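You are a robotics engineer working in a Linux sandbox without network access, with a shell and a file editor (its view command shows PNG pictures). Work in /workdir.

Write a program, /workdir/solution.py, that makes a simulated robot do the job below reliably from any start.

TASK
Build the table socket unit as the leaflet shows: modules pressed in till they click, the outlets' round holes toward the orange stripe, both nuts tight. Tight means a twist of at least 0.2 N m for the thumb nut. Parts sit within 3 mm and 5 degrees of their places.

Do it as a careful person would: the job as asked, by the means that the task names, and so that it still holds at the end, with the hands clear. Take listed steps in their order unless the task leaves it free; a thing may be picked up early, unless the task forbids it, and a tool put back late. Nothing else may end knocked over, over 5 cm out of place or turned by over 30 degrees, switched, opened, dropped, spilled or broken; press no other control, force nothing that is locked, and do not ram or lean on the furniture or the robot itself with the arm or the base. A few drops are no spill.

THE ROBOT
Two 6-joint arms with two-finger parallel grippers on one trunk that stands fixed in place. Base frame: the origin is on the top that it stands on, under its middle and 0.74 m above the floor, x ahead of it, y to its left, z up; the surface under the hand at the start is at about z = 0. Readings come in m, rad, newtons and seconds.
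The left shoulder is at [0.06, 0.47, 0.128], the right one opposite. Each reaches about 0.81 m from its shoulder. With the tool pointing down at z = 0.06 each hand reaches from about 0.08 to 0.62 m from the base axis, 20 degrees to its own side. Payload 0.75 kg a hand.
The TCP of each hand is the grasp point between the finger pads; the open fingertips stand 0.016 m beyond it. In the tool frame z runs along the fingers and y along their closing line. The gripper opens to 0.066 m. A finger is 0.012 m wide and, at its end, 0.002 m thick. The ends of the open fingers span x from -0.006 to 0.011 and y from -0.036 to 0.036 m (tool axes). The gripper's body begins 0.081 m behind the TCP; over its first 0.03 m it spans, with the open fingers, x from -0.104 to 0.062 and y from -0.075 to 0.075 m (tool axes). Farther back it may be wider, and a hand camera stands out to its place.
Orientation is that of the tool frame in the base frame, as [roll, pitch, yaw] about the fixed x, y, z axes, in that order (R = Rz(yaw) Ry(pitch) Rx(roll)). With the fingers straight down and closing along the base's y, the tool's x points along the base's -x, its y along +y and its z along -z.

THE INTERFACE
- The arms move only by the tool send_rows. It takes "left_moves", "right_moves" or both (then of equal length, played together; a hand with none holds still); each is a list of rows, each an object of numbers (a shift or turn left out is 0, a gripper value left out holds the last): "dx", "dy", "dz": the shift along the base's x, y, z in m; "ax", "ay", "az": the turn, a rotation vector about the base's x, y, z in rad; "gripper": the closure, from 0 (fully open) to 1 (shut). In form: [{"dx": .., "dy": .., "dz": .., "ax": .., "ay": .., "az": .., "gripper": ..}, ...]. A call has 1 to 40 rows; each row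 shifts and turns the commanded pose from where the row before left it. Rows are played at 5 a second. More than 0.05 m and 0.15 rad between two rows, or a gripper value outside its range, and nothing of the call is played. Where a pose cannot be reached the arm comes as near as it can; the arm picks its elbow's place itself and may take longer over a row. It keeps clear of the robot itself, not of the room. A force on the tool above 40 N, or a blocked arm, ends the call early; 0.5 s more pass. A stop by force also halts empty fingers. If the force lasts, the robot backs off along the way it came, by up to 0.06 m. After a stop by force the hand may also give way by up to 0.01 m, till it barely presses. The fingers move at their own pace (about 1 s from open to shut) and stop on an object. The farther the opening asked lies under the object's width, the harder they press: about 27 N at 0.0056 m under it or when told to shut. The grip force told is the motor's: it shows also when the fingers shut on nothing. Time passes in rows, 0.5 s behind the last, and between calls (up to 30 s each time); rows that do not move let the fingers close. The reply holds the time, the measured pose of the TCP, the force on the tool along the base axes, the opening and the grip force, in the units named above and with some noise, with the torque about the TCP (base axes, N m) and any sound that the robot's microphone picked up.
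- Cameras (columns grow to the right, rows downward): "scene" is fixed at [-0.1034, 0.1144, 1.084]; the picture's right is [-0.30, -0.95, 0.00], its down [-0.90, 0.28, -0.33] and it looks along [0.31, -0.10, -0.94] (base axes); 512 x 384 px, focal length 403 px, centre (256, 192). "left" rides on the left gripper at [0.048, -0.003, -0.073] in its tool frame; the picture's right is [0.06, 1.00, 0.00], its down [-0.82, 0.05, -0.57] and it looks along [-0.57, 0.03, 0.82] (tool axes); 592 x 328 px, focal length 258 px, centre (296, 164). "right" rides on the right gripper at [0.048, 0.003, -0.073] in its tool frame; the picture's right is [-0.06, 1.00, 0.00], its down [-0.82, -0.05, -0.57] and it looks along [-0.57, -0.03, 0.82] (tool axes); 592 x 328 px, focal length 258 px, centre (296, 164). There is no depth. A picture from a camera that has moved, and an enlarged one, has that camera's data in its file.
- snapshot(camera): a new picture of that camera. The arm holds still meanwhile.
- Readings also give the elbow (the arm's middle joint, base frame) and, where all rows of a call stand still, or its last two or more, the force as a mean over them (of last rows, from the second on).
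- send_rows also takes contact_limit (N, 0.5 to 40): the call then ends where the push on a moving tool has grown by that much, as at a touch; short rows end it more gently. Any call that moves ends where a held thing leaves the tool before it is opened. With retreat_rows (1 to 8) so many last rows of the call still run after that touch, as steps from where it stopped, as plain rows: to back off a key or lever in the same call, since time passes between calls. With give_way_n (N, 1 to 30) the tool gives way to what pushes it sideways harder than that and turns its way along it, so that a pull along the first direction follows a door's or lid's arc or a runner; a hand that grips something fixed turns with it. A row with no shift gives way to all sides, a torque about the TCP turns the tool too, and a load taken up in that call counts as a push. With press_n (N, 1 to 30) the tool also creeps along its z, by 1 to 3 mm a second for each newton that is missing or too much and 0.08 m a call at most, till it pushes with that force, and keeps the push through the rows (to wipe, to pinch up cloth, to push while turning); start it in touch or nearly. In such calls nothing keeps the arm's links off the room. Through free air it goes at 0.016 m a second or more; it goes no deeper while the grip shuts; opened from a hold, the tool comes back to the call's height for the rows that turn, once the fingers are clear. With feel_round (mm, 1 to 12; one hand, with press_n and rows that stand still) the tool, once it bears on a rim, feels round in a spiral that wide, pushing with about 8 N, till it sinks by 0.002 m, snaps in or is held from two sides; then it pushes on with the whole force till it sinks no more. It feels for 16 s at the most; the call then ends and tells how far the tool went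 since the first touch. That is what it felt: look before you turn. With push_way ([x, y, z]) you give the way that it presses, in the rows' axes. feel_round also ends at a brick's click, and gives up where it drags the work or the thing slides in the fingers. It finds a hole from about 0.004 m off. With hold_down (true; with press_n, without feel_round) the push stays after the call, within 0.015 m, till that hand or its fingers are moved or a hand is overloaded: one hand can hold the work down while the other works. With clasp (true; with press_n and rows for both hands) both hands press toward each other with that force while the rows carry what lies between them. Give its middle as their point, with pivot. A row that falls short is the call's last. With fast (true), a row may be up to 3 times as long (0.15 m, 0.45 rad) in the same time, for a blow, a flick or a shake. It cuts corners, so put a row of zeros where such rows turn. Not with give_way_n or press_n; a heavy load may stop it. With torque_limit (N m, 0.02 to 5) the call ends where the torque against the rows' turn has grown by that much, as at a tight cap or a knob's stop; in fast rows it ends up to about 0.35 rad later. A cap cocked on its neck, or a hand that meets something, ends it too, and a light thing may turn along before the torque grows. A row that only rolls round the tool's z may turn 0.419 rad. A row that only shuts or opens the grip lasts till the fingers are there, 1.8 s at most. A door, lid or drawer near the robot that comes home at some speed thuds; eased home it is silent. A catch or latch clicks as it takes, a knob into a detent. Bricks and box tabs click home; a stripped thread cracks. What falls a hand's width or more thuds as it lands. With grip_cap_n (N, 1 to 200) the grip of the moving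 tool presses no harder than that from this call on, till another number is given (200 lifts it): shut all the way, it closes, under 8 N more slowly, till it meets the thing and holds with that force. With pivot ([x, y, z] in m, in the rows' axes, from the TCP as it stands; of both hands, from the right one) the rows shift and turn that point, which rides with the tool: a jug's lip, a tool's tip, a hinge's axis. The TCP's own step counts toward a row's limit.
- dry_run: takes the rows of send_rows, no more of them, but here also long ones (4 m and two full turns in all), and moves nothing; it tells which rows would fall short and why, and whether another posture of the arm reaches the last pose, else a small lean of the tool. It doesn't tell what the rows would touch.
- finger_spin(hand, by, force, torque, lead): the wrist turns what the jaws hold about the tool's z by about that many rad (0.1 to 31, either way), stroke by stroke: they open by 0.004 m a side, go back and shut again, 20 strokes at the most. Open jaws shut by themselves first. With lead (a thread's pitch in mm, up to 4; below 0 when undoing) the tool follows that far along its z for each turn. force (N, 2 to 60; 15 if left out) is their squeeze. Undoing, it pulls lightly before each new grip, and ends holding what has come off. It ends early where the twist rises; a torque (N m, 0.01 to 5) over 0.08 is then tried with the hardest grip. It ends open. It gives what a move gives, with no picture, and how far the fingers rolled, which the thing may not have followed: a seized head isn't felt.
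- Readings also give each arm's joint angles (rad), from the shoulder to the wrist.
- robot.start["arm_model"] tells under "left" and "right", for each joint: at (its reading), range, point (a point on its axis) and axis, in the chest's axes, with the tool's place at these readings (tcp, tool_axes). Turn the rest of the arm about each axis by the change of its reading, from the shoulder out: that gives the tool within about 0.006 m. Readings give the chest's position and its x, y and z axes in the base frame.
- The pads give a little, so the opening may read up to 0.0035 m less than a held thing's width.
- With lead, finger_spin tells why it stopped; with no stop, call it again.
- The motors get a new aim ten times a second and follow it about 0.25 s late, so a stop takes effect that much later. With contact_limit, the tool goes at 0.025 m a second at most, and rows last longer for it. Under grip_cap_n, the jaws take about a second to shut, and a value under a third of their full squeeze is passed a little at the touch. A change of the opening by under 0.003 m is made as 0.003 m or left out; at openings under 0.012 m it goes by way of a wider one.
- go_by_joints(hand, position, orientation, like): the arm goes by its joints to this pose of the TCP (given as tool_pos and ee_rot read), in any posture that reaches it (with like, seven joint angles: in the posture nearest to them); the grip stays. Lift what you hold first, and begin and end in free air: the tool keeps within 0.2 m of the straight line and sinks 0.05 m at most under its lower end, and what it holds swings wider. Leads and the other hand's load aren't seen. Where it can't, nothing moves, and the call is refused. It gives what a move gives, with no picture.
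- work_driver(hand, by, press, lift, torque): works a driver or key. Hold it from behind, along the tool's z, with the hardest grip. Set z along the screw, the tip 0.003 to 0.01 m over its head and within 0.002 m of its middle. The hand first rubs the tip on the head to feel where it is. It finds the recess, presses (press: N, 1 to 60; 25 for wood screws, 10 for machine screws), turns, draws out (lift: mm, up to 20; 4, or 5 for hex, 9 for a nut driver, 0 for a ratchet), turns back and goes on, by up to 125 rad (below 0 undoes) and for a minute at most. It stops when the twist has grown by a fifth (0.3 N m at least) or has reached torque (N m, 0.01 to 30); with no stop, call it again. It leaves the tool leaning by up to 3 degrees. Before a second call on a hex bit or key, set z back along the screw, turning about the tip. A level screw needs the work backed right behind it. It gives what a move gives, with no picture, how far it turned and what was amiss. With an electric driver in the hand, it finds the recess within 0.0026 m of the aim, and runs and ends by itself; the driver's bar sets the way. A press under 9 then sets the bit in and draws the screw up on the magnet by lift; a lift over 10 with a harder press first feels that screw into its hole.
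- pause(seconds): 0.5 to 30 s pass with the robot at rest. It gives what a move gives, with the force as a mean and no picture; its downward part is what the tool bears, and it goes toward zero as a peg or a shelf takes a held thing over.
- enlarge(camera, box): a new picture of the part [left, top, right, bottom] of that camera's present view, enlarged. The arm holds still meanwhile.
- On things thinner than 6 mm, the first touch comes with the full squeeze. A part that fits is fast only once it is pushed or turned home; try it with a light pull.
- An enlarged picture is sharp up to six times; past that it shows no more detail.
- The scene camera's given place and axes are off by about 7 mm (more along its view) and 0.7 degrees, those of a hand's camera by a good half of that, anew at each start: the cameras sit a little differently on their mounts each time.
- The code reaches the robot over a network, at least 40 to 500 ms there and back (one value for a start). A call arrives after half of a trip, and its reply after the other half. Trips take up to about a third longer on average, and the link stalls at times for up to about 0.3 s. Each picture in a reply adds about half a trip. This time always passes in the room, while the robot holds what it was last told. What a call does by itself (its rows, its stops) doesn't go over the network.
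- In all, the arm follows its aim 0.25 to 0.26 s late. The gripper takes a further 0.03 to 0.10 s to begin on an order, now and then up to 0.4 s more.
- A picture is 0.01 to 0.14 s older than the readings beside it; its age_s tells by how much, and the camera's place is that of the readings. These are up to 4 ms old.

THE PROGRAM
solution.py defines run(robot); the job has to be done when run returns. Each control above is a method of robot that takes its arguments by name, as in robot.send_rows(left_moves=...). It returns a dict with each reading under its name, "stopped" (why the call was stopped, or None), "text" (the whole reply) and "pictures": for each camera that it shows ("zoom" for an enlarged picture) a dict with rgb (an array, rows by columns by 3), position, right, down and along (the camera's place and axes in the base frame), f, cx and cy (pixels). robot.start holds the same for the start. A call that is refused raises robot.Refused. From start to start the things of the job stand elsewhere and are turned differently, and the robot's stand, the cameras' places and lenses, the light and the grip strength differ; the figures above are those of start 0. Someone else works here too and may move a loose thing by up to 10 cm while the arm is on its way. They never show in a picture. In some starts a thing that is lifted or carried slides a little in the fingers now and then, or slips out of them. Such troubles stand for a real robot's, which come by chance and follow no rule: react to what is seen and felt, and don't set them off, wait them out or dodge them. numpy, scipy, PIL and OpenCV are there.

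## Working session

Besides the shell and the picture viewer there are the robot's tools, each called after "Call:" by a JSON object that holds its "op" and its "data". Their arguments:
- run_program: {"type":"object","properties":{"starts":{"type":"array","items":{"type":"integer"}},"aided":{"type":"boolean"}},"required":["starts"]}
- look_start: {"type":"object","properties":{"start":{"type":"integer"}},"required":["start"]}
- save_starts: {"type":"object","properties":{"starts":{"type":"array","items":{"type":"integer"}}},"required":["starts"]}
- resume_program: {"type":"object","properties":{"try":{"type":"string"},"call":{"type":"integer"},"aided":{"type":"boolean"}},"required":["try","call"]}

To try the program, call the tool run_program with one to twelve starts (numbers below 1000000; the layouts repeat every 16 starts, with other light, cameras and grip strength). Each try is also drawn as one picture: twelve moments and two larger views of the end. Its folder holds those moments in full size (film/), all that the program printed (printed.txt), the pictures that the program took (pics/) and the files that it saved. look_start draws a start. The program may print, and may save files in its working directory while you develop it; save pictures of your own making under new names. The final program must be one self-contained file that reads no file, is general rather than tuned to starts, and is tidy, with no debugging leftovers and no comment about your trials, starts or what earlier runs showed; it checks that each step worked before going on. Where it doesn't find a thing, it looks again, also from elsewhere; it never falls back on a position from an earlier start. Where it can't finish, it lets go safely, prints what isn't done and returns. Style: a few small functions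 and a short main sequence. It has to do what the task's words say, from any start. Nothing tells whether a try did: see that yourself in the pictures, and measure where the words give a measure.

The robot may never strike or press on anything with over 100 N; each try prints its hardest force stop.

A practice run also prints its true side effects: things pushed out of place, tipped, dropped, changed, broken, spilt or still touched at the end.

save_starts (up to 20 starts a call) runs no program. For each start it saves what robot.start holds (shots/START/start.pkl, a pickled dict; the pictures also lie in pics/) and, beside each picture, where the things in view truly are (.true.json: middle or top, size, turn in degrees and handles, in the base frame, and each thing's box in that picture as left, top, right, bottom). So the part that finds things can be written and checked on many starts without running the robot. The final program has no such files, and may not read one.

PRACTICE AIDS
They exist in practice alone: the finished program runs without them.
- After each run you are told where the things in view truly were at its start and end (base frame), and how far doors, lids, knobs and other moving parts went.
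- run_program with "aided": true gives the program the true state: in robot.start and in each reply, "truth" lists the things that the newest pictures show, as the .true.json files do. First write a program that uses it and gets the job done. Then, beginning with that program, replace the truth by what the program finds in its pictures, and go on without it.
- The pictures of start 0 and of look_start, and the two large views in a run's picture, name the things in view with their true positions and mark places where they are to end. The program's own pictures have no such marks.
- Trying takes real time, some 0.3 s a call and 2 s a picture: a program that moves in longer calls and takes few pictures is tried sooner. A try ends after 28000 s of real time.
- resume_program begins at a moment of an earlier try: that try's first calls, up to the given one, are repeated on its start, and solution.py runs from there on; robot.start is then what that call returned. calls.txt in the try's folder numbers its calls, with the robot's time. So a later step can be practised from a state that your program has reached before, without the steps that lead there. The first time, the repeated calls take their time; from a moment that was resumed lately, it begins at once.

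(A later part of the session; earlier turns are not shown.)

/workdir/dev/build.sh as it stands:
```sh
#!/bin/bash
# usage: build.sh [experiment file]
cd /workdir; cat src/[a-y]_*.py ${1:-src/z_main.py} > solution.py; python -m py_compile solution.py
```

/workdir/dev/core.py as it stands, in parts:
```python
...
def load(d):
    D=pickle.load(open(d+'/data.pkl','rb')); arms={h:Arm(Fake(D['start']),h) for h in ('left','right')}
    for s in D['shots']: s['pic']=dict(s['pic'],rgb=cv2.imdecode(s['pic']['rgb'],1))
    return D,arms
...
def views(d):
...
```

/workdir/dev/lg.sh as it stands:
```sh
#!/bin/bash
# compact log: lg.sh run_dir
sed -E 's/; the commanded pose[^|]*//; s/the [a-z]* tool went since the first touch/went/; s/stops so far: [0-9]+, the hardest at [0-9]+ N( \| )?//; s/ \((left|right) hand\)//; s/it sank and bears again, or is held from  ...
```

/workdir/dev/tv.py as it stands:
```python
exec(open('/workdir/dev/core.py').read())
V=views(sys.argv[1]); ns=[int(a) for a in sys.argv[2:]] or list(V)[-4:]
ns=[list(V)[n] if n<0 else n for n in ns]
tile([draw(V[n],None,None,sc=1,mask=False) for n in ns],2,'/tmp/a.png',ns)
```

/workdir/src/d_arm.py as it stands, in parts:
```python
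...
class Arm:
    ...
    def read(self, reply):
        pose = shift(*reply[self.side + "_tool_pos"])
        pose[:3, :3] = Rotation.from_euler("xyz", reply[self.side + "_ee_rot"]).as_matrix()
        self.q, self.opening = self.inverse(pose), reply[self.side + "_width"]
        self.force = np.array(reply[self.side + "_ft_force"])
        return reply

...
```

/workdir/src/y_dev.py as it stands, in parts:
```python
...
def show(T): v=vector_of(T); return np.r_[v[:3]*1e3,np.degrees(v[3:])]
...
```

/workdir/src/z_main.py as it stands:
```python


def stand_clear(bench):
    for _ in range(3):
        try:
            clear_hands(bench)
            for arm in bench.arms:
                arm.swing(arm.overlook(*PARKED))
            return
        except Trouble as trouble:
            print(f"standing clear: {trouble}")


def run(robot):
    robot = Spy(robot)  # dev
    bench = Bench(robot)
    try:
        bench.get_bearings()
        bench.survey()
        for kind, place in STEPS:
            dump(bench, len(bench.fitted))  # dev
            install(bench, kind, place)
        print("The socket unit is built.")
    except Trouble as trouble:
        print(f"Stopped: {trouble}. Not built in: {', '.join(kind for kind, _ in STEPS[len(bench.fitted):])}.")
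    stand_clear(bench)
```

```bash
cd /workdir && bash dev/build.sh && nproc && free -g | head -2
```

```text
2
               total        used        free      shared  buff/cache   available
Mem:               3           0           3           0           0           3
```

Call:
{"op": "run_program", "data": {"starts": [4,5,6,8], "aided": true}}

```text
start 4: the program ran to its end; ended at 1019 s after 406 calls; force stops 0; side effects: none; picture: runs/023_start4/film.png
truly, at the start (base frame, m): socket housing middle [0.22, 0.022, 0.038], turned -77.0 degrees; face plate middle [0.423, 0.022, 0.03], turned -90.0 degrees; fuse module middle [0.181, -0.257, 0.025], turned 31.0 degrees; outlet module middle [0.237, 0.406, 0.024], turned -81.0 degrees; outlet module middle [0.45, -0.162, 0.027], turned -20.0 degrees; outlet module middle [0.333, 0.385, 0.027], turned 0.0 degrees; charger module middle [0.194, -0.331, 0.027], turned -130.0 degrees; video module middle [0.196, 0.329, 0.027], turned 22.0 degrees; network module middle [0.408, 0.22, 0.027], turned -171.0 degrees; audio module middle [0.271, -0.365, 0.023], turned -96.0 degrees; thumb nut middle [0.445, 0.333, 0.018], turned 89.0 degrees; thumb nut middle [0.428, -0.329, 0.018], turned 150.0 degrees; socket kit board middle [0.34, 0.022, 0.009], turned -90.0 degrees; socket unit leaflet middle [0.607, -0.032, 0.133], turned -91.0 degrees
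truly, at the end (base frame, m): socket housing middle [0.219, 0.018, 0.038], turned -77.0 degrees; face plate middle [0.434, -0.003, 0.03], turned -92.0 degrees; fuse module middle [0.175, 0.088, 0.041], turned -167.0 degrees; outlet module middle [0.237, 0.407, 0.023], turned -83.0 degrees; outlet module middle [0.187, 0.038, 0.041], turned -77.0 degrees; outlet module middle [0.2, -0.013, 0.041], turned -76.0 degrees; charger module middle [0.226, 0.1, 0.041], turned 103.0 degrees; video module middle [0.238, 0.05, 0.041], turned -77.0 degrees; network module middle [0.25, -0.001, 0.041], turned -77.0 degrees; audio module middle [0.262, -0.051, 0.041], turned -167.0 degrees; thumb nut middle [0.445, 0.332, 0.018], turned 89.0 degrees; thumb nut middle [0.428, -0.33, 0.018], turned 150.0 degrees
outlet: the outlet is not in the hand as it should be
outlet: the outlet is not in the hand as it should be
outlet: the outlet is not in the hand as it should be
outlet: the outlet is not in the hand as it should be
outlet: the outlet is not in the hand as it should be
outlet: the outlet is not in the hand as it should be
outlet: the outlet is no longer where it was
outlet: the outlet is not in the hand as it should be
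Stopped: the outlet could not be built in. Not built in: outlet, plate, nut, nut.

start 5: the program ran to its end; ended at 2005 s after 732 calls; force stops 0; side effects: none; picture: runs/023_start5/film.png
truly, at the start (base frame, m): socket housing middle [0.262, 0.022, 0.038], turned -90.0 degrees; face plate middle [0.423, 0.022, 0.03], turned -90.0 degrees; fuse module middle [0.251, -0.172, 0.027], turned 91.0 degrees; outlet module middle [0.367, 0.303, 0.027], turned 15.0 degrees; outlet module middle [0.382, -0.157, 0.027], turned -167.0 degrees; outlet module middle [0.224, 0.402, 0.025], turned -176.0 degrees; charger module middle [0.429, -0.226, 0.027], turned -175.0 degrees; video module middle [0.184, 0.311, 0.026], turned -26.0 degrees; network module middle [0.349, 0.198, 0.027], turned 176.0 degrees; audio module middle [0.372, -0.359, 0.025], turned -163.0 degrees; thumb nut middle [0.486, 0.286, 0.018], turned -136.0 degrees; thumb nut middle [0.377, -0.212, 0.018], turned -176.0 degrees; socket kit board middle [0.34, 0.022, 0.009], turned -90.0 degrees; socket unit leaflet middle [0.605, -0.02, 0.133], turned -89.0 degrees
truly, at the end (base frame, m): socket housing middle [0.258, 0.023, 0.038], turned -90.0 degrees; face plate middle [0.258, 0.023, 0.062], turned 90.0 degrees; fuse module middle [0.232, 0.1, 0.041], turned -180.0 degrees; outlet module middle [0.233, -0.004, 0.041], turned -90.0 degrees; outlet module middle [0.232, 0.048, 0.041], turned -90.0 degrees; outlet module middle [0.233, -0.056, 0.041], turned -90.0 degrees; charger module middle [0.284, 0.101, 0.041], turned -90.0 degrees; video module middle [0.284, 0.049, 0.041], turned 90.0 degrees; network module middle [0.285, -0.003, 0.041], turned 91.0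 degrees; audio module middle [0.285, -0.055, 0.041], turned -180.0 degrees; thumb nut middle [0.258, 0.145, 0.066], turned -7.0 degrees; thumb nut middle [0.259, -0.099, 0.066], turned -71.0 degrees
nut: the nut does not go in
nut: the housing was not where it had been
nut: the housing was not where it had been
The socket unit is built.

start 6: the program ran to its end; ended at 1695 s after 749 calls; force stops 0; side effects: none; picture: runs/023_start6/film.png
truly, at the start (base frame, m): socket housing middle [0.196, -0.057, 0.036], turned -97.0 degrees; face plate middle [0.425, -0.091, 0.03], turned -90.0 degrees; fuse module middle [0.273, -0.376, 0.027], turned -162.0 degrees; outlet module middle [0.323, 0.22, 0.027], turned 10.0 degrees; outlet module middle [0.351, -0.275, 0.027], turned -131.0 degrees; outlet module middle [0.416, 0.207, 0.027], turned 162.0 degrees; charger module middle [0.35, -0.416, 0.027], turned 169.0 degrees; video module middle [0.198, 0.227, 0.027], turned 161.0 degrees; network module middle [0.328, 0.119, 0.027], turned -104.0 degrees; audio module middle [0.273, -0.457, 0.027], turned 75.0 degrees; thumb nut middle [0.394, 0.266, 0.018], turned -93.0 degrees; thumb nut middle [0.254, -0.278, 0.018], turned 178.0 degrees
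truly, at the end (base frame, m): socket housing middle [0.143, -0.045, 0.033], turned -79.0 degrees; face plate middle [0.142, -0.045, 0.058], turned -79.0 degrees; fuse module middle [0.103, 0.026, 0.034], turned -79.0 degrees; outlet module middle [0.113, -0.025, 0.035], turned -79.0 degrees; outlet module middle [0.123, -0.076, 0.036], turned -79.0 degrees; outlet module middle [0.133, -0.127, 0.037], turned -79.0 degrees; charger module middle [0.154, 0.036, 0.037], turned -79.0 degrees; video module middle [0.164, -0.015, 0.038], turned -79.0 degrees; network module middle [0.174, -0.066, 0.039], turned 101.0 degrees; audio module middle [0.184, -0.117, 0.04], turned -169.0 degrees; thumb nut middle [0.119, 0.075, 0.059], turned 2.0 degrees; thumb nut middle [0.165, -0.165, 0.068], turned 19.0 degrees; socket kit board middle [0.342, -0.091, 0.009], turned -90.0 degrees
nut: the nut does not go in
nut: the housing was not where it had been
nut: stopped in row 9 (right hand): the held thing left the tool; the commanded pose is now the measured one
nut: stopped in row 9 (right hand): the held thing left the tool; the commanded pose is now the measured one
nut: stopped in row 10 (right hand): the held thing left the tool; the commanded pose is now the measured one
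nut: stopped in row 18 (right hand): the held thing left the tool; the commanded pose is now the measured one
nut: stopped in row 6 (right hand): the held thing left the tool; the commanded pose is now the measured one
nut: stopped in row 6 (right hand): the held thing left the tool; the commanded pose is now the measured one
Stopped: the nut could not be built in. Not built in: nut.

start 8: the program ran to its end; ended at 1131 s after 494 calls; force stops 2, the hardest at 43 N; side effects: none; picture: runs/023_start8/film.png
truly, at the start (base frame, m): socket housing middle [0.262, 0.022, 0.038], turned -90.0 degrees; face plate middle [0.423, 0.022, 0.03], turned -90.0 degrees; fuse module middle [0.191, -0.176, 0.027], turned -95.0 degrees; outlet module middle [0.176, 0.239, 0.024], turned 16.0 degrees; outlet module middle [0.319, -0.174, 0.027], turned 23.0 degrees; outlet module middle [0.284, 0.405, 0.024], turned 114.0 degrees; charger module middle [0.472, -0.206, 0.027], turned -111.0 degrees; video module middle [0.178, 0.363, 0.024], turned -10.0 degrees; network module middle [0.325, 0.232, 0.027], turned -104.0 degrees; audio module middle [0.197, -0.363, 0.024], turned 66.0 degrees; thumb nut middle [0.411, 0.291, 0.018], turned -90.0 degrees; thumb nut middle [0.415, -0.307, 0.018], turned 109.0 degrees; socket kit board middle [0.34, 0.022, 0.009], turned -90.0 degrees; socket unit leaflet middle [0.615, 0.022, 0.133], turned -90.0 degrees
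truly, at the end (base frame, m): socket housing middle [0.215, -0.011, 0.038], turned -72.0 degrees; face plate middle [0.215, -0.011, 0.062], turned 108.0 degrees; fuse module middle [0.167, 0.055, 0.041], turned -162.0 degrees; outlet module middle [0.183, 0.006, 0.041], turned -72.0 degrees; outlet module middle [0.199, -0.044, 0.041], turned -72.0 degrees; outlet module middle [0.214, -0.093, 0.041], turned -72.0 degrees; charger module middle [0.217, 0.071, 0.041], turned -73.0 degrees; video module middle [0.232, 0.021, 0.041], turned 108.0 degrees; network module middle [0.248, -0.028, 0.041], turned 108.0 degrees; audio module middle [0.264, -0.078, 0.041], turned -162.0 degrees; thumb nut middle [0.179, 0.105, 0.067], turned 65.0 degrees; thumb nut middle [0.415, -0.306, 0.018], turned 109.0 degrees
nut: stopped in row 3 (left hand): the held thing left the tool; the commanded pose is now the measured one
nut: stopped in row 5 (left hand): the held thing left the tool; the commanded pose is now the measured one
nut: stopped in row 9 (left hand): the held thing left the tool; the commanded pose is now the measured one
nut: stopped in row 17 (left hand): the force on the tool passed its limit at 43 N (the readings are from after the stop); the commanded pose is now the measured one
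nut: stopped in row 27 (left hand): the held thing left the tool; the commanded pose is now the measured one
nut: stopped in row 19 (left hand): the force on the tool passed its limit at 40 N (the readings are from after the stop); the commanded pose is now the measured one
nut: the nut is no longer where it was
nut: the nut is no longer where it was
Stopped: the nut could not be built in. Not built in: nut, nut.
```

```bash
cd /workdir; bash dev/lg.sh runs/023_start4 | awk '/===== outlet 0/{c++} c>=3' | cut -c1-170 | head -50
```

```text
[495] ===== outlet 0
[663] plan outlet 3.88
[663] left [ 8.89 0. 35.14 -0. -144. -0. ] 0.014 False [ 397.31 106.33 73.85 119.08 -118.71 -8.82]
[678] pregrasp [ -3.92 -15.24 -9.71 -2.64 4.1 1.11] 0.62
[685] held [15.68 -0.27 19.64 -0.87 -7.77 -1.92] 0.42 0.0
[685] TROUBLE the outlet is not in the hand as it should be
[685] ===== outlet 1
[713] plan outlet 5.73
[713] left [ 1.34 0. 39.32 176.69 0. -34.35] 0.014 False [442.11 98.13 -2.21 170.42 0.31 -3.57]
[732] pregrasp [-6.38 -4.69 6.63 8.4 5.29 0.75] 0.66
[740] held [ 9.7 0.03 -7.03 0.01 -7.41 -0.08] 0.28 0.0
[740] TROUBLE the outlet is not in the hand as it should be
[740] ===== outlet 2
[764] plan outlet 5.07
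[764] right [ 8.89 0. 35.14 -0. -144. -0. ] 0.014 False [404.24 75.84 8.8 124.23 120.89 -12.68]
[785] pregrasp [-6.22 4. 1.62 -0.21 1.65 -0.5 ] 0.76
[793] held [ 2.2 -0.55 14.5 -1.61 6.31 0.54] 0.56 0.0
[793] TROUBLE the outlet is not in the hand as it should be
[793] ===== outlet 3
[808] plan outlet 3.9
[808] right [ 0. 8.89 35.14 106.65 -106.65 34.65] 0.014 False [417.53 87.5 62.72 162.03 2.39 36.38]
[829] pregrasp [-5.07 6.91 -3.79 1.63 2.74 0.58] 0.61
[836] held [-0.4 -5.55 -8.21 -1.46 2.03 -1.09] 0.41 0.0
[836] TROUBLE the outlet is not in the hand as it should be
[836] ===== outlet 4
[864] plan outlet 3.89
[864] left [ 0. 4.04 38.66 106.65 106.65 -34.65] 0.014 False [ 393.93 97.39 32.03 -5.04 -168.34 -32.27]
[877] pregrasp [-2.44 -6.34 -7.52 3.9 2.4 5.37] 0.52
[885] held [ 0.15 -12. -13.38 5.12 -2.61 1.35] 0.43 0.0
[885] TROUBLE the outlet is not in the hand as it should be
[885] ===== outlet 5
[914] closer [402.35 35.73 70.44 65.81 69.24 65.33] [404.02 24.48 75.11 -52.23 55.13 -70.96] 0.54
[914] plan outlet 8.51
[914] left [ 0. -24.98 13.5 -63.35 -63.35 -72.88] 0.007 False [404.02 24.48 75.11 -52.23 55.13 -70.96]
[917] pregrasp [ 0.69 4.11 -5.12 0.43 3.69 -4.92] 0.62
[925] held [ 0.32 -4.66 10.23 12.46 -1.29 0.24] 0.75 0.0
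[925] TROUBLE the outlet is not in the hand as it should be
[925] ===== outlet 6
[957] closer [422.44 71. 27.02 54.48 55.02 74.99] [421.32 76.58 22.68 -47.86 48.42 -82.68] 0.68
[957] plan outlet 6.58
[957] left [ 0. -25.16 13.96 -42.12 42.12 82.67] 0.014 False [421.32 76.58 22.68 -47.86 48.42 -82.68]
[966] pregrasp [-1.89 11.96 3.91 -1.71 -0.58 4.1 ] 0.31
[966] TROUBLE the outlet is no longer where it was
[966] ===== outlet 7
[980] plan outlet 4.03
[980] left [ -4.04 0. 38.66 0. 144. 0. ] 0.014 False [ 390.95 -28.8 8.08 -123.65 -121.01 -18.17]
[1000] pregrasp [ 2.75 1.88 -4.07 -1.06 -3.95 -4.38] 0.5
[1007] held [-13.5 0.5 -1.05 1.72 5.79 0.55] 0.47 0.0
[1007] TROUBLE the outlet is not in the hand as it should be
```

```bash
cd /workdir && bash dev/lg.sh runs/023_start5 | awk '/===== plate 0/{c++} c>=1' | cut -c1-190 | head -120
```

```text
[582] ===== plate 0
[594] plate [422.53 21.33 24.54 -0.2 0.13 90.29] 0.91
[594] plan plate 0.02
[594] left [ -4.5 0. -19.48 0. 8. 0. ] 0.014 True [422.53 21.33 24.54 -0.2 0.13 90.29]
[604] pregrasp [ 0.2 0.21 0.68 -0.12 -0.14 -0.11] 0.88
[612] held [-1.93 -0.14 -0.7 0.04 -0.02 0.15] 0.75 0.0046
[619] held [-0.19 0.16 -0.31 -0.03 -0.08 -0.03] 0.64 0.0046
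[619] H [ 0.08 0.03 -0.01 -0.16 -0.05 0.05] 0.7
[619] at [ 0.51 1.07 49.73 -2.4 4. 0.32]
[622] held [-0.24 -0.13 0.86 -0.6 0.32 0.09] 0.69 0.0046
[622] H [ 0.03 0.24 -0.02 0.73 -0.1 0.04] 0.64
[622] at [-1.96 0.49 33.45 -1.79 0.73 -0.01]
[624] held [-0.05 0.01 0.05 -0.01 0.01 -0.04] 0.73 0.0046
[624] H [-0.3 -0.1 -0.41 0.15 0.17 0.07] 0.63
[624] at [-0.49 0.58 24.59 0.05 -0.52 -0.28]
[631] held [ 0.07 -0. -0.73 -0.32 -0.54 -0.38] 0.61 0.0046
[631] H [ 0.24 -0.24 0.03 -0.79 -0.03 -0.39] 0.65
[631] at [-0.37 -0.48 0.19 0.36 -0.44 -0.1 ]
[636] H [-0.68 0.13 -1.03 0.45 0.14 0.26] 0.79
[636] seat [-0.28 -0.23 0.53 -0.05 -0.03 -0.1 ] 0.7
[636] ===== nut 0
[641] closer [ 483.55 286.18 26.3 1.67 -2.12 -106.22] [ 483.86 286.16 9.64 -107.8 142.88 -1.46] 0.5
[641] plan nut 4.68
[641] left [ -4.12 -0. 21.2 -176.69 -0. -34.35] 0.014 False [ 483.86 286.16 9.64 -107.8 142.88 -1.46]
[648] pregrasp [ 0.29 0.84 1.13 -4.43 0.56 -0.22] 0.74
[655] held [-0.56 -0.15 -0.43 1.6 1.09 0.37] 0.67 0.026
[655] rest 5.55
[655] set down [243.9 240.1 37.07 0. 151. 0. ] [ 257.1 240.25 20.36 -160.28 -0.55 -78.33]
[674] closer [261.03 241.19 25.8 -1.23 -3.31 -90.8 ] [ 261.41 240.7 8.7 -128.37 125.77 -1.76] 0.53
[674] plan nut 4.62
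[674] left [ -2.06 -3.57 21.2 -144.37 -83.35 -28.06] 0.014 False [ 261.41 240.7 8.7 -128.37 125.77 -1.76]
[679] pregrasp [ 1.35 -0.71 1.37 2.36 3.63 -0.33] 0.74
[686] held [-1.2 1.51 0.02 1.2 -1.77 1.25] 0.66 0.026
[686] rest 5.54
[686] set down [254.95 242.8 38.27 161.72 43.33 -41.82] [ 244.1 236.21 20.23 -35.95 -133.07 48.98]
[706] closer [ 242.63 234.29 25.49 1.06 -3.13 -118.79] [242.76 234.24 26.56 -1.38 -0.3 60.9 ] 0.68
[706] plan nut 0.0
[706] left [ 0. 0. -4. 0. 0. 0.] 0.014 True [242.76 234.24 26.56 -1.38 -0.3 60.9 ]
[713] pregrasp [-0.37 -0.06 -0.67 1.77 -1.94 0.55] 0.83
[721] held [-0.31 -0.06 1.18 0.1 0.04 -0.16] 0.8 0.026
[728] held [ 0.16 0.03 -0.08 -0.16 0.79 -0.18] 0.79 0.026
[728] H [-0.01 -1.02 0.26 0.04 -0.17 0.01] 0.73
[728] at [-0.72 3.37 45.81 -2.34 2.35 0.21]
[731] held [-0.06 0.03 0.05 0. -0.28 -0.34] 0.76 0.026
[731] H [ 0.21 0.14 -0.13 -0.04 0.07 -0.05] 0.76
[731] at [ 0.67 -0.45 24.97 0.25 0.01 -0.42]
[753] # 395 send_rows went: [0.0, 0.0, -0.0004]
[754] # 396 send_rows row 2: TOUCH
[754] held [-0.96 -0.1 0.3 0.45 -1.33 4.49] 0.76 0.026
[754] H [-0.16 0.23 0.68 0.06 -0.09 -0.15] 0.68
[754] at [-0.36 -0.15 8.24 0.42 -1.26 4.58]
[819] # 398 finger_spin fingers rolled: 17.802 | strokes: 7
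[823] H [-1.26 -1.15 -0.4 -0.01 0.27 0.74] 0.62
[823] seat [ 0.05 0.2 4.19 -1.28 -0.25 8.59] 0.77
[891] # 406 finger_spin fingers rolled: 15.708 | strokes: 6
[903] twist [-0. 0. 0.01 0.01 -0.01 -0.01 0. 0.04]
[907] H [-0.8 -1.2 0.06 0.04 -0.06 0.52] 0.59
[907] seat [ 0.35 0.43 1.36 -1.09 1.56 7.74] 0.77
[949] # 423 finger_spin fingers rolled: 5.585 | strokes: 4 | stopped: the twist at the wrist rose to the torque asked for
[954] twist [0.12 0.2 0.32]
[958] H [ 0.25 0.3 -0.35 -0.08 0.08 0.05] 0.65
[958] seat [ 0.06 0.31 0.23 -0.91 -0.73 -7.61] 0.76
[958] ===== nut 0
[972] closer [ 375.89 -211.3 28.78 -1.43 -1.13 153.89] [ 376.01 -211.06 29.79 0.58 -0.81 -26.06] 0.74
[972] plan nut 0.0
[972] right [ 0. 0. -4. 0. 0. 0.] 0.014 True [ 376.01 -211.06 29.79 0.58 -0.81 -26.06]
[980] pregrasp [-0.24 0.02 -1.04 -1.12 -0.84 0.06] 0.77
[987] held [ 1.63 0.02 2.12 -0. -0.19 -0.53] 0.74 0.026
[992] held [ 0.19 -0.03 -0.07 0.16 0.65 0.15] 0.73 0.026
[992] H [ 0.71 -0.46 5.24 0.84 2.3 -0.06] 0.35
[998] stripe -12.15919 0.0 0.52
[1022] stripe -11.825664 0.0 0.73
[1030] held [-0.02 0. -0. -0.03 -0.25 0.08] 0.76 0.026
[1030] H [1.44 0.36 8.39 2.21 1.74 0.27] 0.34
[1035] stripe -8.509589 0.0 0.53
[1048] stripe 0.0 -33.62355 0.71
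[1060] held [-0.04 0.03 0.02 -0.12 0.18 -0.21] 0.77 0.026
[1060] H [ 0.83 0.24 1.66 -1.09 1.33 0.06] 0.38
[1066] stripe -12.637837 0.0 0.53
[1078] stripe 0.0 -31.646057 0.71
[1078] rest 0.11
[1078] set down [ 248.3 -210.01 29.74 0. 180. 0. ] [ 250.06 -210. 27.8 0.01 0.39 -0.51]
[1100] closer [ 249.39 -210.6 27.14 1.96 -1.82 -0.75] [ 249.5 -210.38 27.91 -1.41 -0.33 179.2 ] 0.63
[1100] plan nut 0.0
[1100] right [ 0. 0. -4. 0. 0. 0.] 0.014 True [ 249.5 -210.38 27.91 -1.41 -0.33 179.2 ]
[1109] pregrasp [-0.23 0.09 -0.39 -0.89 -2.08 -0.29] 0.78
[1116] held [ 0.81 -0.09 2.09 0.75 0.11 0.56] 0.76 0.026
[1128] held [ 0.06 -0.04 -0.15 0.23 -0.06 -0.05] 0.71 0.026
[1128] H [ 1.07 0.31 0.36 -1.04 0.66 0.08] 0.39
[1134] stripe -3.0366714 0.0 0.53
[1144] stripe 0.0 -36.23468 0.7
[1156] held [-0.11 -0.01 0.09 0.02 0.08 0.19] 0.75 0.026
[1156] H [ 0.86 1.1 -0.66 -2.1 0.67 -0.14] 0.4
[1161] stripe -7.349008 0.0 0.52
[1172] stripe 0.0 -34.621433 0.7
[1183] held [-0.02 0.03 -0.03 -0.21 0.06 -0.09] 0.75 0.026
[1183] H [ 0.76 -0.9 4.19 0.41 2.42 0.34] 0.37
[1189] stripe -3.744813 0.0 0.55
[1210] stripe -11.954765 0.0 0.72
[1210] rest 0.11
[1210] set down [ 249.28 -210. 29.9 0. 180. 0. ] [ 250.03 -210.12 27.9 0.79 0.2 0.61]
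[1226] closer [ 248.42 -209.69 27.17 1.26 -1.2 0.72] [ 248.46 -209.53 28.03 1.1 0.48 -179.46] 0.66
[1226] plan nut 0.0
[1226] right [ 0. 0. -4. 0. 0. 0.] 0.014 True [ 248.46 -209.53 28.03 1.1 0.48 -179.46]
[1234] pregrasp [-0.27 0.29 -0.24 -0.48 -2.21 -0.13] 0.76
[1242] held [-0.9 -0.01 1.44 0.2 0.58 0.13] 0.73 0.026
[1254] held [ 0.06 -0.03 -0.12 0.2 0.11 0.23] 0.75 0.026
[1254] H [ 2.17 1.1 3.76 0.73 -0.08 -0.08] 0.38
[1270] stripe 0.0 -24.008102 0.71
[1280] held [-0.02 -0.04 -0.06 0.14 0.03 0.19] 0.76 0.026
[1280] H [ 0.63 0.8 1.53 -1.59 1.09 -0.2 ] 0.36
[1286] stripe -6.494081 0.0 0.58
[1297] stripe 0.0 -29.460062 0.7
[1309] held [-0.05 0.06 0. -0.24 0. -0.34] 0.74 0.026
[1309] H [ 0.37 -1.23 5.89 0.33 2.89 0.26] 0.36
[1314] stripe -7.9431033 0.0 0.58
[1325] stripe 0.0 -32.153126 0.7
[1325] rest 0.11
[1325] set down [ 251.03 -210.03 30.63 0. 180. 0. ] [ 250.11 -210.05 27.89 0.31 0.72 0.21]
[1347] closer [ 249.22 -210.22 27.09 1.15 -1.26 -0.21] [ 249.3 -210.06 27.92 -1.24 -0.41 179.9 ] 0.68
```

```bash
cd /workdir && bash dev/lg.sh runs/023_start5 | awk '/===== plate 0/{c++} c>=1' | cut -c1-150 | tail -n +121 | grep -v -e held -e stripe | head -70; echo; bash dev/lg.sh runs/023_start4 | cut -c1-150 | head -12; bash dev/lg.sh runs/023_start4 | grep ===== 
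```

```text
[1347] plan nut 0.0
[1347] right [ 0. 0. -4. 0. 0. 0.] 0.014 True [ 249.3 -210.06 27.92 -1.24 -0.41 179.9 ]
[1355] pregrasp [-0.23 0.02 -0.56 -0.18 -1.82 0.29] 0.76
[1375] H [ 0.71 -0.18 4.31 -0.61 2.06 0.02] 0.35
[1403] H [ 0.37 -0.55 5.21 -0.27 3.01 0.16] 0.37
[1435] H [ 0.59 -0.76 5.41 0.13 2.83 0.26] 0.37
[1453] rest 0.11
[1453] set down [ 250.44 -210.07 31.46 0. 180. 0. ] [ 250.02 -210.1 27.85 0.61 0.12 -0.01]
[1476] closer [ 250.95 -210.52 27.14 2.51 -0.22 -90.56] [ 250.41 -211.17 28.82 1.17 -8.35 89.15] 0.59
[1476] plan nut 0.0
[1476] right [ 0. 0. -4. 0. 0. 0.] 0.014 True [ 250.41 -211.17 28.82 1.17 -8.35 89.15]
[1481] pregrasp [ 0.1 -0.5 -1.89 3.71 4.71 0.11] 0.77
[1497] H [ 0.59 -0.45 5.09 0.05 2.57 0.09] 0.35
[1534] H [ 1.42 -0.35 9.28 1.54 2.33 0.33] 0.36
[1562] H [ 0.5 -0.85 4.8 0.6 2.69 0.33] 0.36
[1580] rest 0.11
[1580] set down [ 250.68 -210.05 32.48 0. 180. 0. ] [ 250.1 -210.1 27.92 0.67 0.62 0.66]
[1604] closer [ 249.79 -209.6 27.18 0.34 -2.23 90.57] [ 249.81 -209.43 28.13 0.77 -0.27 -89.74] 0.69
[1604] plan nut 0.0
[1604] right [ 0. 0. -4. 0. 0. 0.] 0.014 True [ 249.81 -209.43 28.13 0.77 -0.27 -89.74]
[1613] pregrasp [-0.01 0.38 -1.1 -0.47 -1.79 0.28] 0.77
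[1623] H [ 1.01 0.29 -0.1 -2.37 -0.65 -0.41] 0.41
[1653] H [ 0.71 0.21 2.89 -0.88 1.7 0.02] 0.41
[1681] H [ 0.88 0.59 3.08 -0.51 1.87 0.02] 0.36
[1709] rest 0.11
[1709] set down [ 250.93 -210.04 30.61 0. 180. 0. ] [ 249.94 -209.96 27.82 -0.23 -0.4 -0.29]
[1722] TROUBLE the nut does not go in
[1722] ===== nut 1
[1729] closer [ 249.41 -209.91 27.05 -2.35 -2.38 179.67] [ 249.44 -209.82 28.13 0.34 -0.66 -0.43] 0.67
[1729] plan nut 0.03
[1729] right [ -0. -0. -4. -0. -0. -180.] 0.014 True [ 249.44 -209.82 28.13 0.34 -0.66 -0.43]
[1737] pregrasp [ 0.32 -0.1 -0.57 0.65 1.99 0.21] 0.76
[1750] H [ 0.41 1.01 2.64 1.07 -0.24 -0.1 ] 0.69
[1750] at [ 0.67 1.17 40.24 -1.16 -2.17 -0.17]
[1753] H [ 0.02 0.14 -0.23 0.08 -0.04 0.03] 0.69
[1753] at [-1.23 0.57 23.63 -0.21 0.37 0.2 ]
[1775] # 683 send_rows went: [-0.0003, -0.0007, -0.0007]
[1776] # 684 send_rows row 2: TOUCH
[1776] H [-0.3 -0.43 0.41 0.07 0.08 -0.05] 0.64
[1776] at [ 1.05 0.13 8.79 0.6 1.71 -3.36]
[1842] # 686 finger_spin fingers rolled: 18.85 | strokes: 7
[1846] H [ 1.19 0.09 0.2 -0.25 0.08 -0.26] 0.39
[1851] TROUBLE the housing was not where it had been
[1851] ===== nut 2
[1865] H [-0.6 -0.21 -0.28 -0.41 -0.18 -0.2 ] 0.72
[1865] seat [ 0.61 -0.09 4.96 0.48 0.96 -13.09] 0.74
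[1936] # 700 finger_spin fingers rolled: 18.326 | strokes: 7
[1947] twist [0.02 0.04 0.03 0.06 0.07 0.05 0.03 0.03]
[1951] H [ 1.09 -0.31 0.83 -0.26 0.42 -0.75] 0.38
[1956] TROUBLE the housing was not where it had been
[1956] ===== nut 3
[1971] H [-0.8 -0.12 -0.55 -0.28 -0.22 -0.17] 0.72
[1971] seat [ 0.63 -0.07 1.3 0.86 0.8 8.9 ] 0.76
[1990] # 723 finger_spin fingers rolled: 0.367 | strokes: 2 | stopped: the twist at the wrist rose to the torque asked for
[1994] twist [0.16 0.34]
[1998] H [ 0.41 -0.08 0.12 -0.25 -0.04 0.07] 0.61
[1998] seat [ 0.37 -0.44 1.19 1.04 0.55 -11.08] 0.78

[15] stripe 145.89043 -9.354062 0.94
[46] stripe 138.3431 0.0 0.91
[68] calibrated 10 1.3105526033996182
[72] plate [419.02 24.24 20.91 0.32 -0.02 90.31] 0.92
[115] ===== charger 0
[119] plan charger 0.07
[119] right [ 5.74 0. -1.85 23.49 0. -178.46] 0.014 True [ 192.1 -330.98 42.15 -0.26 -0.22 -130.01]
[122] pregrasp [ 0.1 0.07 0.36 -0.47 0.25 -0.11] 0.93
[130] held [-0.37 -0. 0.3 -0.29 -0.18 0.35] 0.93 0.0437
[139] held [ 0.02 -0.04 0.48 -0.01 0.47 0.01] 0.92 0.0437
[139] H [ 0.45 -0.4 -0.66 0.03 0.01 0.03] 0.87
[139] at [ 2.71 -0.35 56.06 0.52 2.17 0.41]
[115] ===== charger 0
[174] ===== video 0
[223] ===== network 0
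[274] ===== audio 0
[323] ===== fuse 0
[378] ===== outlet 0
[445] ===== outlet 0
[495] ===== outlet 0
[685] ===== outlet 1
[740] ===== outlet 2
[793] ===== outlet 3
[836] ===== outlet 4
[885] ===== outlet 5
[925] ===== outlet 6
[966] ===== outlet 7
```

```bash
cd /workdir && cat dev/core.py; python - <<'E'
import pickle
exec(open('/workdir/dev/core.py').read())
S=pickle.load(open('runs/023_start4/state_0.pkl','rb'))
for k,p,s in S['loose']: print(k,show(p),round(s,2))
V=views('runs/023_start4'); print(list(V)[:40])
E
```

```text
import glob,os,pickle,sys
for f in sorted(glob.glob('/workdir/src/[a-y]_*.py')): exec(compile(open(f).read(),f,'exec'))
class Fake:
    def __init__(s,start): s.start=start
def draw(v,T,shape,solids=(),sc=2,col=(0,0,255),im=None,mask=True):
    if im is None:
        rgb=v.rgb.copy()
        im=cv2.resize(rgb,None,fx=sc,fy=sc,interpolation=cv2.INTER_CUBIC)[...,::-1].copy()
        if mask:
            cs,_=cv2.findContours(cv2.resize(v.free,None,fx=sc,fy=sc,interpolation=0),cv2.RETR_LIST,cv2.CHAIN_APPROX_SIMPLE); cv2.drawContours(im,cs,-1,(255,0,255),1)
    if shape is not None:
        e=v.visible(T,shape,solids)
        if len(e):
            px,n,ok=v.match(T,e,2); u=v.project(T,e)[0]; ok&=norm(px-u,axis=1)<1
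            for p,o in zip(u,ok): cv2.circle(im,tuple(np.round((p+.5)*sc-.5).astype(int).tolist()),1,(0,255,0) if o else col,-1)
    return im
def tile(ims,cols,out,labels=None):
    h=max(i.shape[0] for i in ims); w=max(i.shape[1] for i in ims); C=np.zeros((-(-len(ims)//cols)*h,cols*w,3),np.uint8)
    for k,i in enumerate(ims):
        y,x=k//cols*h,k%cols*w; C[y:y+i.shape[0],x:x+i.shape[1]]=i
        if labels: cv2.putText(C,str(labels[k]),(x+3,y+i.shape[0]-6),0,.5,(0,255,255),1)
    cv2.imwrite(out,C)
np.set_printoptions(precision=2,suppress=True,linewidth=170)

def load(d):
    D=pickle.load(open(d+'/data.pkl','rb')); arms={h:Arm(Fake(D['start']),h) for h in ('left','right')}
    for s in D['shots']: s['pic']=dict(s['pic'],rgb=cv2.imdecode(s['pic']['rgb'],1))
    return D,arms
def view(arms,s,mask=True):
    a=arms[s['side']]; a.q=s['q']; a.opening=s['opening']
    return View(s['pic'],a.pose@a.mount,a.pose,a.opening if mask else None)
def prep(d,verbose=False):
    D,arms=load(d); sight=[]; H=None
    for h in arms:
        S=[s for s in D['shots'] if s['side']==h]
        a=arms[h]; r=[]
        for s in S[:2]:
            v=view(arms,s,False); T,sc=best_fit(v,fingertips(a.opening),[a.pose]*3,spread(3,.3)); r.append((sc,inv(T)@v.camera))
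        a.rough_mount=a.mount=max(r,key=lambda x:x[0])[1]
        v=view(arms,S[3]); n=0
        for g in ([] if H is None else [H])+list(scan(v,HOUSING,.047)):
            T,sc=fit_grid(v,HOUSING,g); n+=1
            if sc>.7: break
        log=[n,round(sc,2)]
        sight.append((a,a.q,inv(v.camera)@T)); H=calibrate(sight,T)
        for s in S[4:9]:
            v=view(arms,s); T,sc=fit_grid(v,HOUSING,H); log.append((round(norm(show(inv(H)@T)[:3])),round(sc,2)))
            sight.append((a,a.q,inv(v.camera)@T)); H=calibrate(sight,H)
        if verbose: print('  ',h,str(log).replace('np.float64',''))
    return D,arms,H
def cal(d):
    if not os.path.exists(d+'/cal2.pkl'):
        D,arms,H=prep(d); pickle.dump(({h:(a.zero,a.mount) for h,a in arms.items()},H),open(d+'/cal2.pkl','wb'))
    D,arms=load(d); c,H=pickle.load(open(d+'/cal2.pkl','rb'))
    for h,a in arms.items(): a.zero,a.mount=c[h]
    return D,arms,H
def views(d):
    out={}
    with open(d+'/views.pkl','rb') as f:
        while True:
            try: s=pickle.load(f)
            except EOFError: break
            v=View(dict(rgb=cv2.imdecode(s['png'],1),f=s['f'],cx=s.get('c',(296,164))[0],cy=s.get('c',(296,164))[1]),s['camera'],s['tool'],s['opening']); v.s=s; out[s['n']]=v
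    return out
charger [ 192.7  -330.43   41.43   -2.18    2.38   50.02] 0.91
fuse [ 173.55 -255.63   34.73   -4.23  -15.57   30.05] 0.91
outlet [ 449.89 -159.7    38.22   -0.08   -1.36  -20.17] 0.89
audio [ 270.2  -369.81   36.2    13.26   12.44  -96.42] 0.94
nut [ 426.98 -328.02   23.      2.72   -3.57  -29.84] 0.86
video [191.17 330.67  40.39   4.2    5.91  23.37] 0.95
nut [439.97 335.36  23.79   2.31  -2.42 -90.99] 0.87
network [404.92 222.16  39.23  -0.14  -0.01   8.78] 0.93
outlet [328.33 386.62  42.38  -2.27   0.03  -0.04] 0.95
[4, 7, 9, 11, 13, 15, 17, 20, 22, 24, 26, 28, 30, 32, 34, 36, 38, 40, 42, 44, 46, 52, 55, 57, 61, 65, 71, 74, 76, 82, 84, 86, 90, 94, 100, 102, 104, 110, 112, 114]
```

```bash
cd /workdir && python dev/tv.py runs/023_start4 34 36 38 40 42 44
```

```text
(no output)
```

View /tmp/a.png

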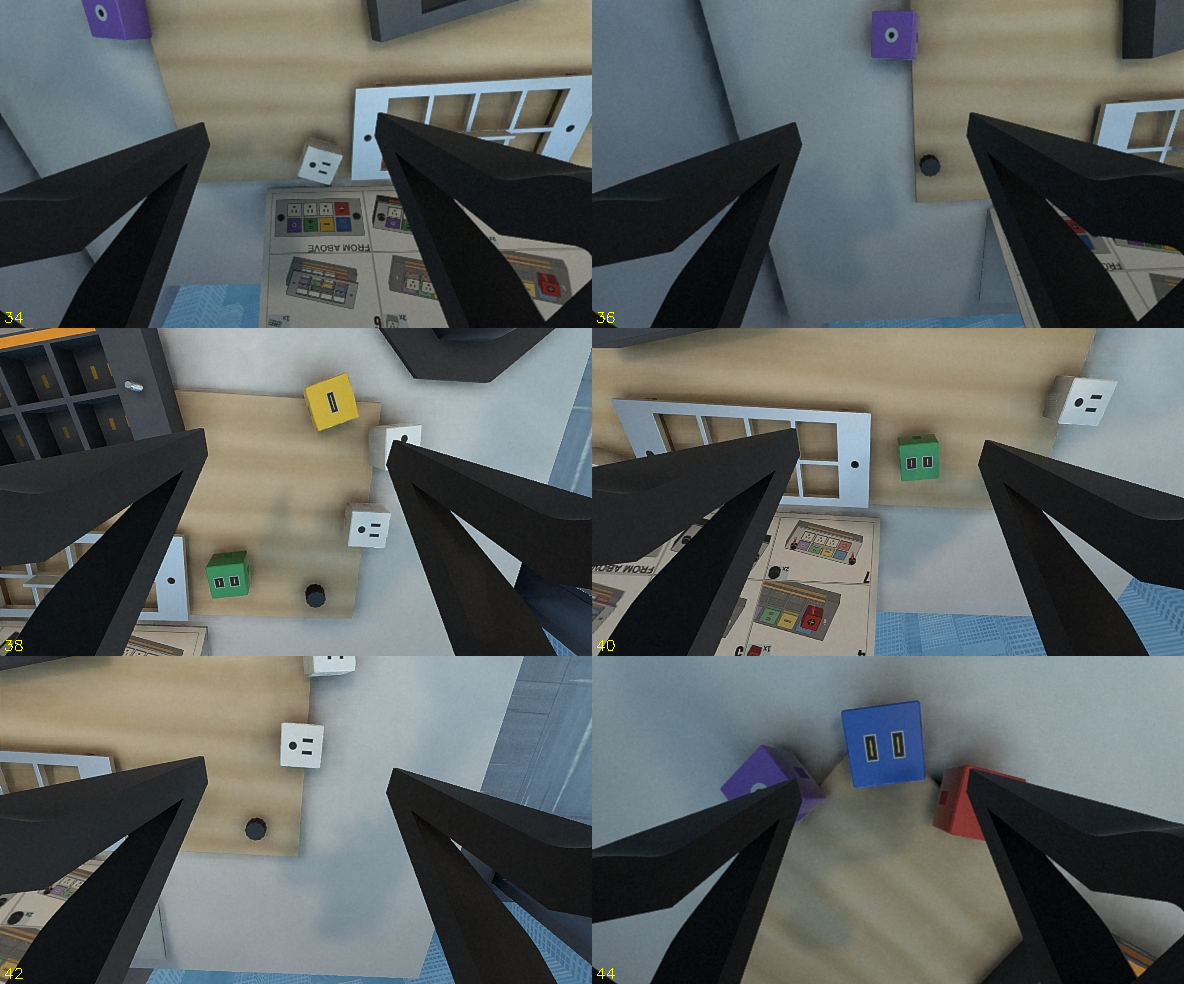

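```bash
cd /workdir && bash dev/lg.sh runs/023_start8 | awk '/===== plate 0/{c++} c>=1' | cut -c1-150 | grep -v -e stripe | head -90
```

```text
[609] ===== plate 0
[619] plate [425.89 24.19 21.5 0.12 -0.15 90.19] 0.9
[619] plan plate 0.02
[619] left [ -4.5 0. -19.48 0. 8. 0. ] 0.014 True [425.89 24.19 21.5 0.12 -0.15 90.19]
[629] pregrasp [-0.93 0.36 0.73 0.06 0.1 -0.03] 0.86
[636] held [-0.19 -0.25 0.42 0.24 0.1 0.03] 0.72 0.0046
[644] held [-0.25 0.32 -0.29 -0.29 -0.14 -0.05] 0.63 0.0046
[644] H [ 0.06 0.38 0.78 -0.2 0.7 0.03] 0.69
[644] at [-1.94 0.4 45.37 -3.02 4.24 0.35]
[646] held [ 0.06 0.21 0.04 -0.23 0.03 -0. ] 0.66 0.0046
[646] H [ 0.33 -0.01 -0.23 1.35 -0.19 0.19] 0.6
[646] at [ 0.22 1.52 40.17 -1.52 -0.21 -0.65]
[649] held [ 0.02 -0.05 -0.05 0.05 -0.03 0.03] 0.63 0.0046
[649] H [-0.14 0.08 -0.39 -1.02 0.05 0. ] 0.61
[649] at [-0.36 -0.78 23.17 1.18 -0.16 -0.26]
[655] held [-0.3 -0.12 0.28 0.02 -0.59 -0.32] 0.59 0.0046
[655] H [-0.37 -0.12 0.35 -0.35 0.53 -0.11] 0.63
[655] at [-0.96 0.66 1.07 0.56 -1. -0.32]
[660] H [ 0.38 -0.13 -0.55 0.93 -0.42 0.09] 0.76
[660] seat [-0.65 0.94 0.49 -0.31 0.04 -0.06] 0.82
[660] ===== nut 0
[665] closer [413.67 291.93 24.84 -3.21 2.57 179.31] [413.81 291.73 25.77 -0.15 -0.98 0.2 ] 0.71
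[665] plan nut 0.0
[665] left [ 0. 0. -4. 0. 0. 0.] 0.014 True [413.81 291.73 25.77 -0.15 -0.98 0.2 ]
[670] pregrasp [-0.17 0.13 -1.34 0.13 -0.92 -0.11] 0.79
[677] held [ 1.32 -0.01 0.14 -0.09 0.27 0.16] 0.78 0.0258
[683] held [ 0.25 -0.05 -0.13 0.2 0.78 -0.29] 0.74 0.0258
[683] H [-0.95 0.84 1.47 -0.12 0.16 0.24] 0.73
[683] at [ 0.79 1.24 48.61 -1.02 0.52 -0.49]
[686] held [-0.02 0.11 -0.07 -0.34 -0.08 0.33] 0.73 0.0258
[686] H [ 0.04 -0.05 -0.19 -0.07 -0.19 0.03] 0.72
[686] at [-0.15 1.28 24.8 -0.07 0.24 0.08]
[708] # 364 send_rows went: [-0.0003, 0.0004, -0.0007]
[709] # 365 send_rows row 3: TOUCH
[709] held [ 0.59 -0.1 -0.03 0.75 -1.37 2.14] 0.7 0.0258
[709] H [-0.02 -0.08 0.19 -0.08 -0.12 0.04] 0.66
[709] at [ 1.01 0.09 7.04 2.15 -2.04 2.25]
[773] # 367 finger_spin fingers rolled: 11.519 | strokes: 5
[776] H [-0.28 0.05 -0.4 0.39 0.33 -0.22] 0.62
[776] seat [ 0.1 -0.46 3.97 -1.05 -0.29 0.6 ] 0.75
[844] # 375 finger_spin fingers rolled: 15.708 | strokes: 6
[855] twist [0.04 0. 0.02 0.03 0.04 0.06 0.07 0.05]
[859] H [ 0.12 0.13 0.93 0.6 -0.36 -0.01] 0.56
[859] seat [ 0.26 -0.34 1.03 -0.89 0.33 -5.59] 0.74
[934] # 392 finger_spin fingers rolled: 12.566 | strokes: 5
[940] # 397 send_rows row 3: the held thing left the tool
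[940] TROUBLE row 3: the held thing left the tool
[940] ===== nut 1
[951] closer [253.68 151.5 72.06 -2.38 1.8 115.64] [253.19 152.28 71.4 -0.52 -0.94 -64.39] 0.67
[951] plan nut 0.02
[951] left [ -0. -0. -4. -0. 0. -90.] 0.014 True [253.19 152.28 71.4 -0.52 -0.94 -64.39]
[962] pregrasp [ 0.8 0.54 0.65 2.04 0.63 -0.44] 0.79
[970] held [ 0.31 -0.43 -0.77 1.85 1.92 1.47] 0.76 0.0262
[973] held [-0.33 -1.14 -3.63 5.74 2.25 12.81] 0.63 0.0262
[973] H [-11.35 2.02 21.06 -1.15 10.35 -1.41] 0.52
[976] # 415 send_rows heard: thud | row 5: the held thing left the tool
[976] TROUBLE row 5: the held thing left the tool
[976] ===== nut 2
[985] closer [259.75 120.98 72.01 2.34 -1.23 -99.88] [259.7 120.47 74.19 -0.89 -1.31 80.28] 0.65
[985] plan nut 0.04
[985] left [ -0. -0. -4. -0. -0. -150.] 0.014 True [259.7 120.47 74.19 -0.89 -1.31 80.28]
[995] pregrasp [-0.12 -0.02 -2.78 1.68 1.07 -0.31] 0.74
[1002] held [-0.68 0.01 1.69 0.53 -2.91 2.51] 0.65 0.0258
[1010] held [ 1.2 -0.34 -4.71 2.84 9.22 6.65] 0.74 0.0255
[1010] H [-10.51 -0.03 26.42 0.04 12.95 -1.37] 0.3
[1014] # 434 send_rows heard: thud | row 9: the held thing left the tool
[1014] TROUBLE row 9: the held thing left the tool
[1014] ===== nut 3
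[1023] closer [211.2 39.01 23.06 -14.12 -18.7 -98.17] [212.39 35.04 11.88 -16.94 17.65 81.79] 0.5
[1023] plan nut 1.24
[1023] left [-0. 0. -4. 0. 0. 90.] 0.014 True [212.39 35.04 11.88 -16.94 17.65 81.79]
[1035] # 443 send_rows row 17: LIMIT 43
[1035] TROUBLE row 17: LIMIT 43
[1035] ===== nut 4
[1041] closer [ 226.15 99.25 72.38 1.29 -2.74 -167.43] [225.05 98.22 73.14 -1.42 -0.39 12.6 ] 0.67
[1041] plan nut 0.09
[1041] left [ -0. 0. -4. 0. 0. 120.] 0.014 True [225.05 98.22 73.14 -1.42 -0.39 12.6 ]
[1052] pregrasp [ 1.01 0.73 -1.26 0.23 0.07 -0.45] 0.73
[1059] held [ 0.07 -0.43 1.14 3.65 -0.42 1.42] 0.62 0.0258
[1064] held [ 1.07 -0.68 -2.36 6.08 6.86 2.67] 0.73 0.0274
[1064] H [-6.39 -4.03 20.85 -1.44 10.27 -1.13] 0.62
[1072] # 461 send_rows heard: thud | row 27: the held thing left the tool
[1072] TROUBLE row 27: the held thing left the tool
[1072] ===== nut 5
[1079] closer [160.63 41.6 11.12 -21.59 9.95 37.56] [ 159.61 40.96 9.26 -3.13 -33.88 -153.1 ] 0.52
[1079] plan nut 1.79
[1079] left [ 0. 0. -4. 0. 0. 0.] 0.014 True [ 159.61 40.96 9.26 -3.13 -33.88 -153.1 ]
[1086] # 470 send_rows row 19: LIMIT 40
[1086] TROUBLE row 19: LIMIT 40
[1086] ===== nut 6
```

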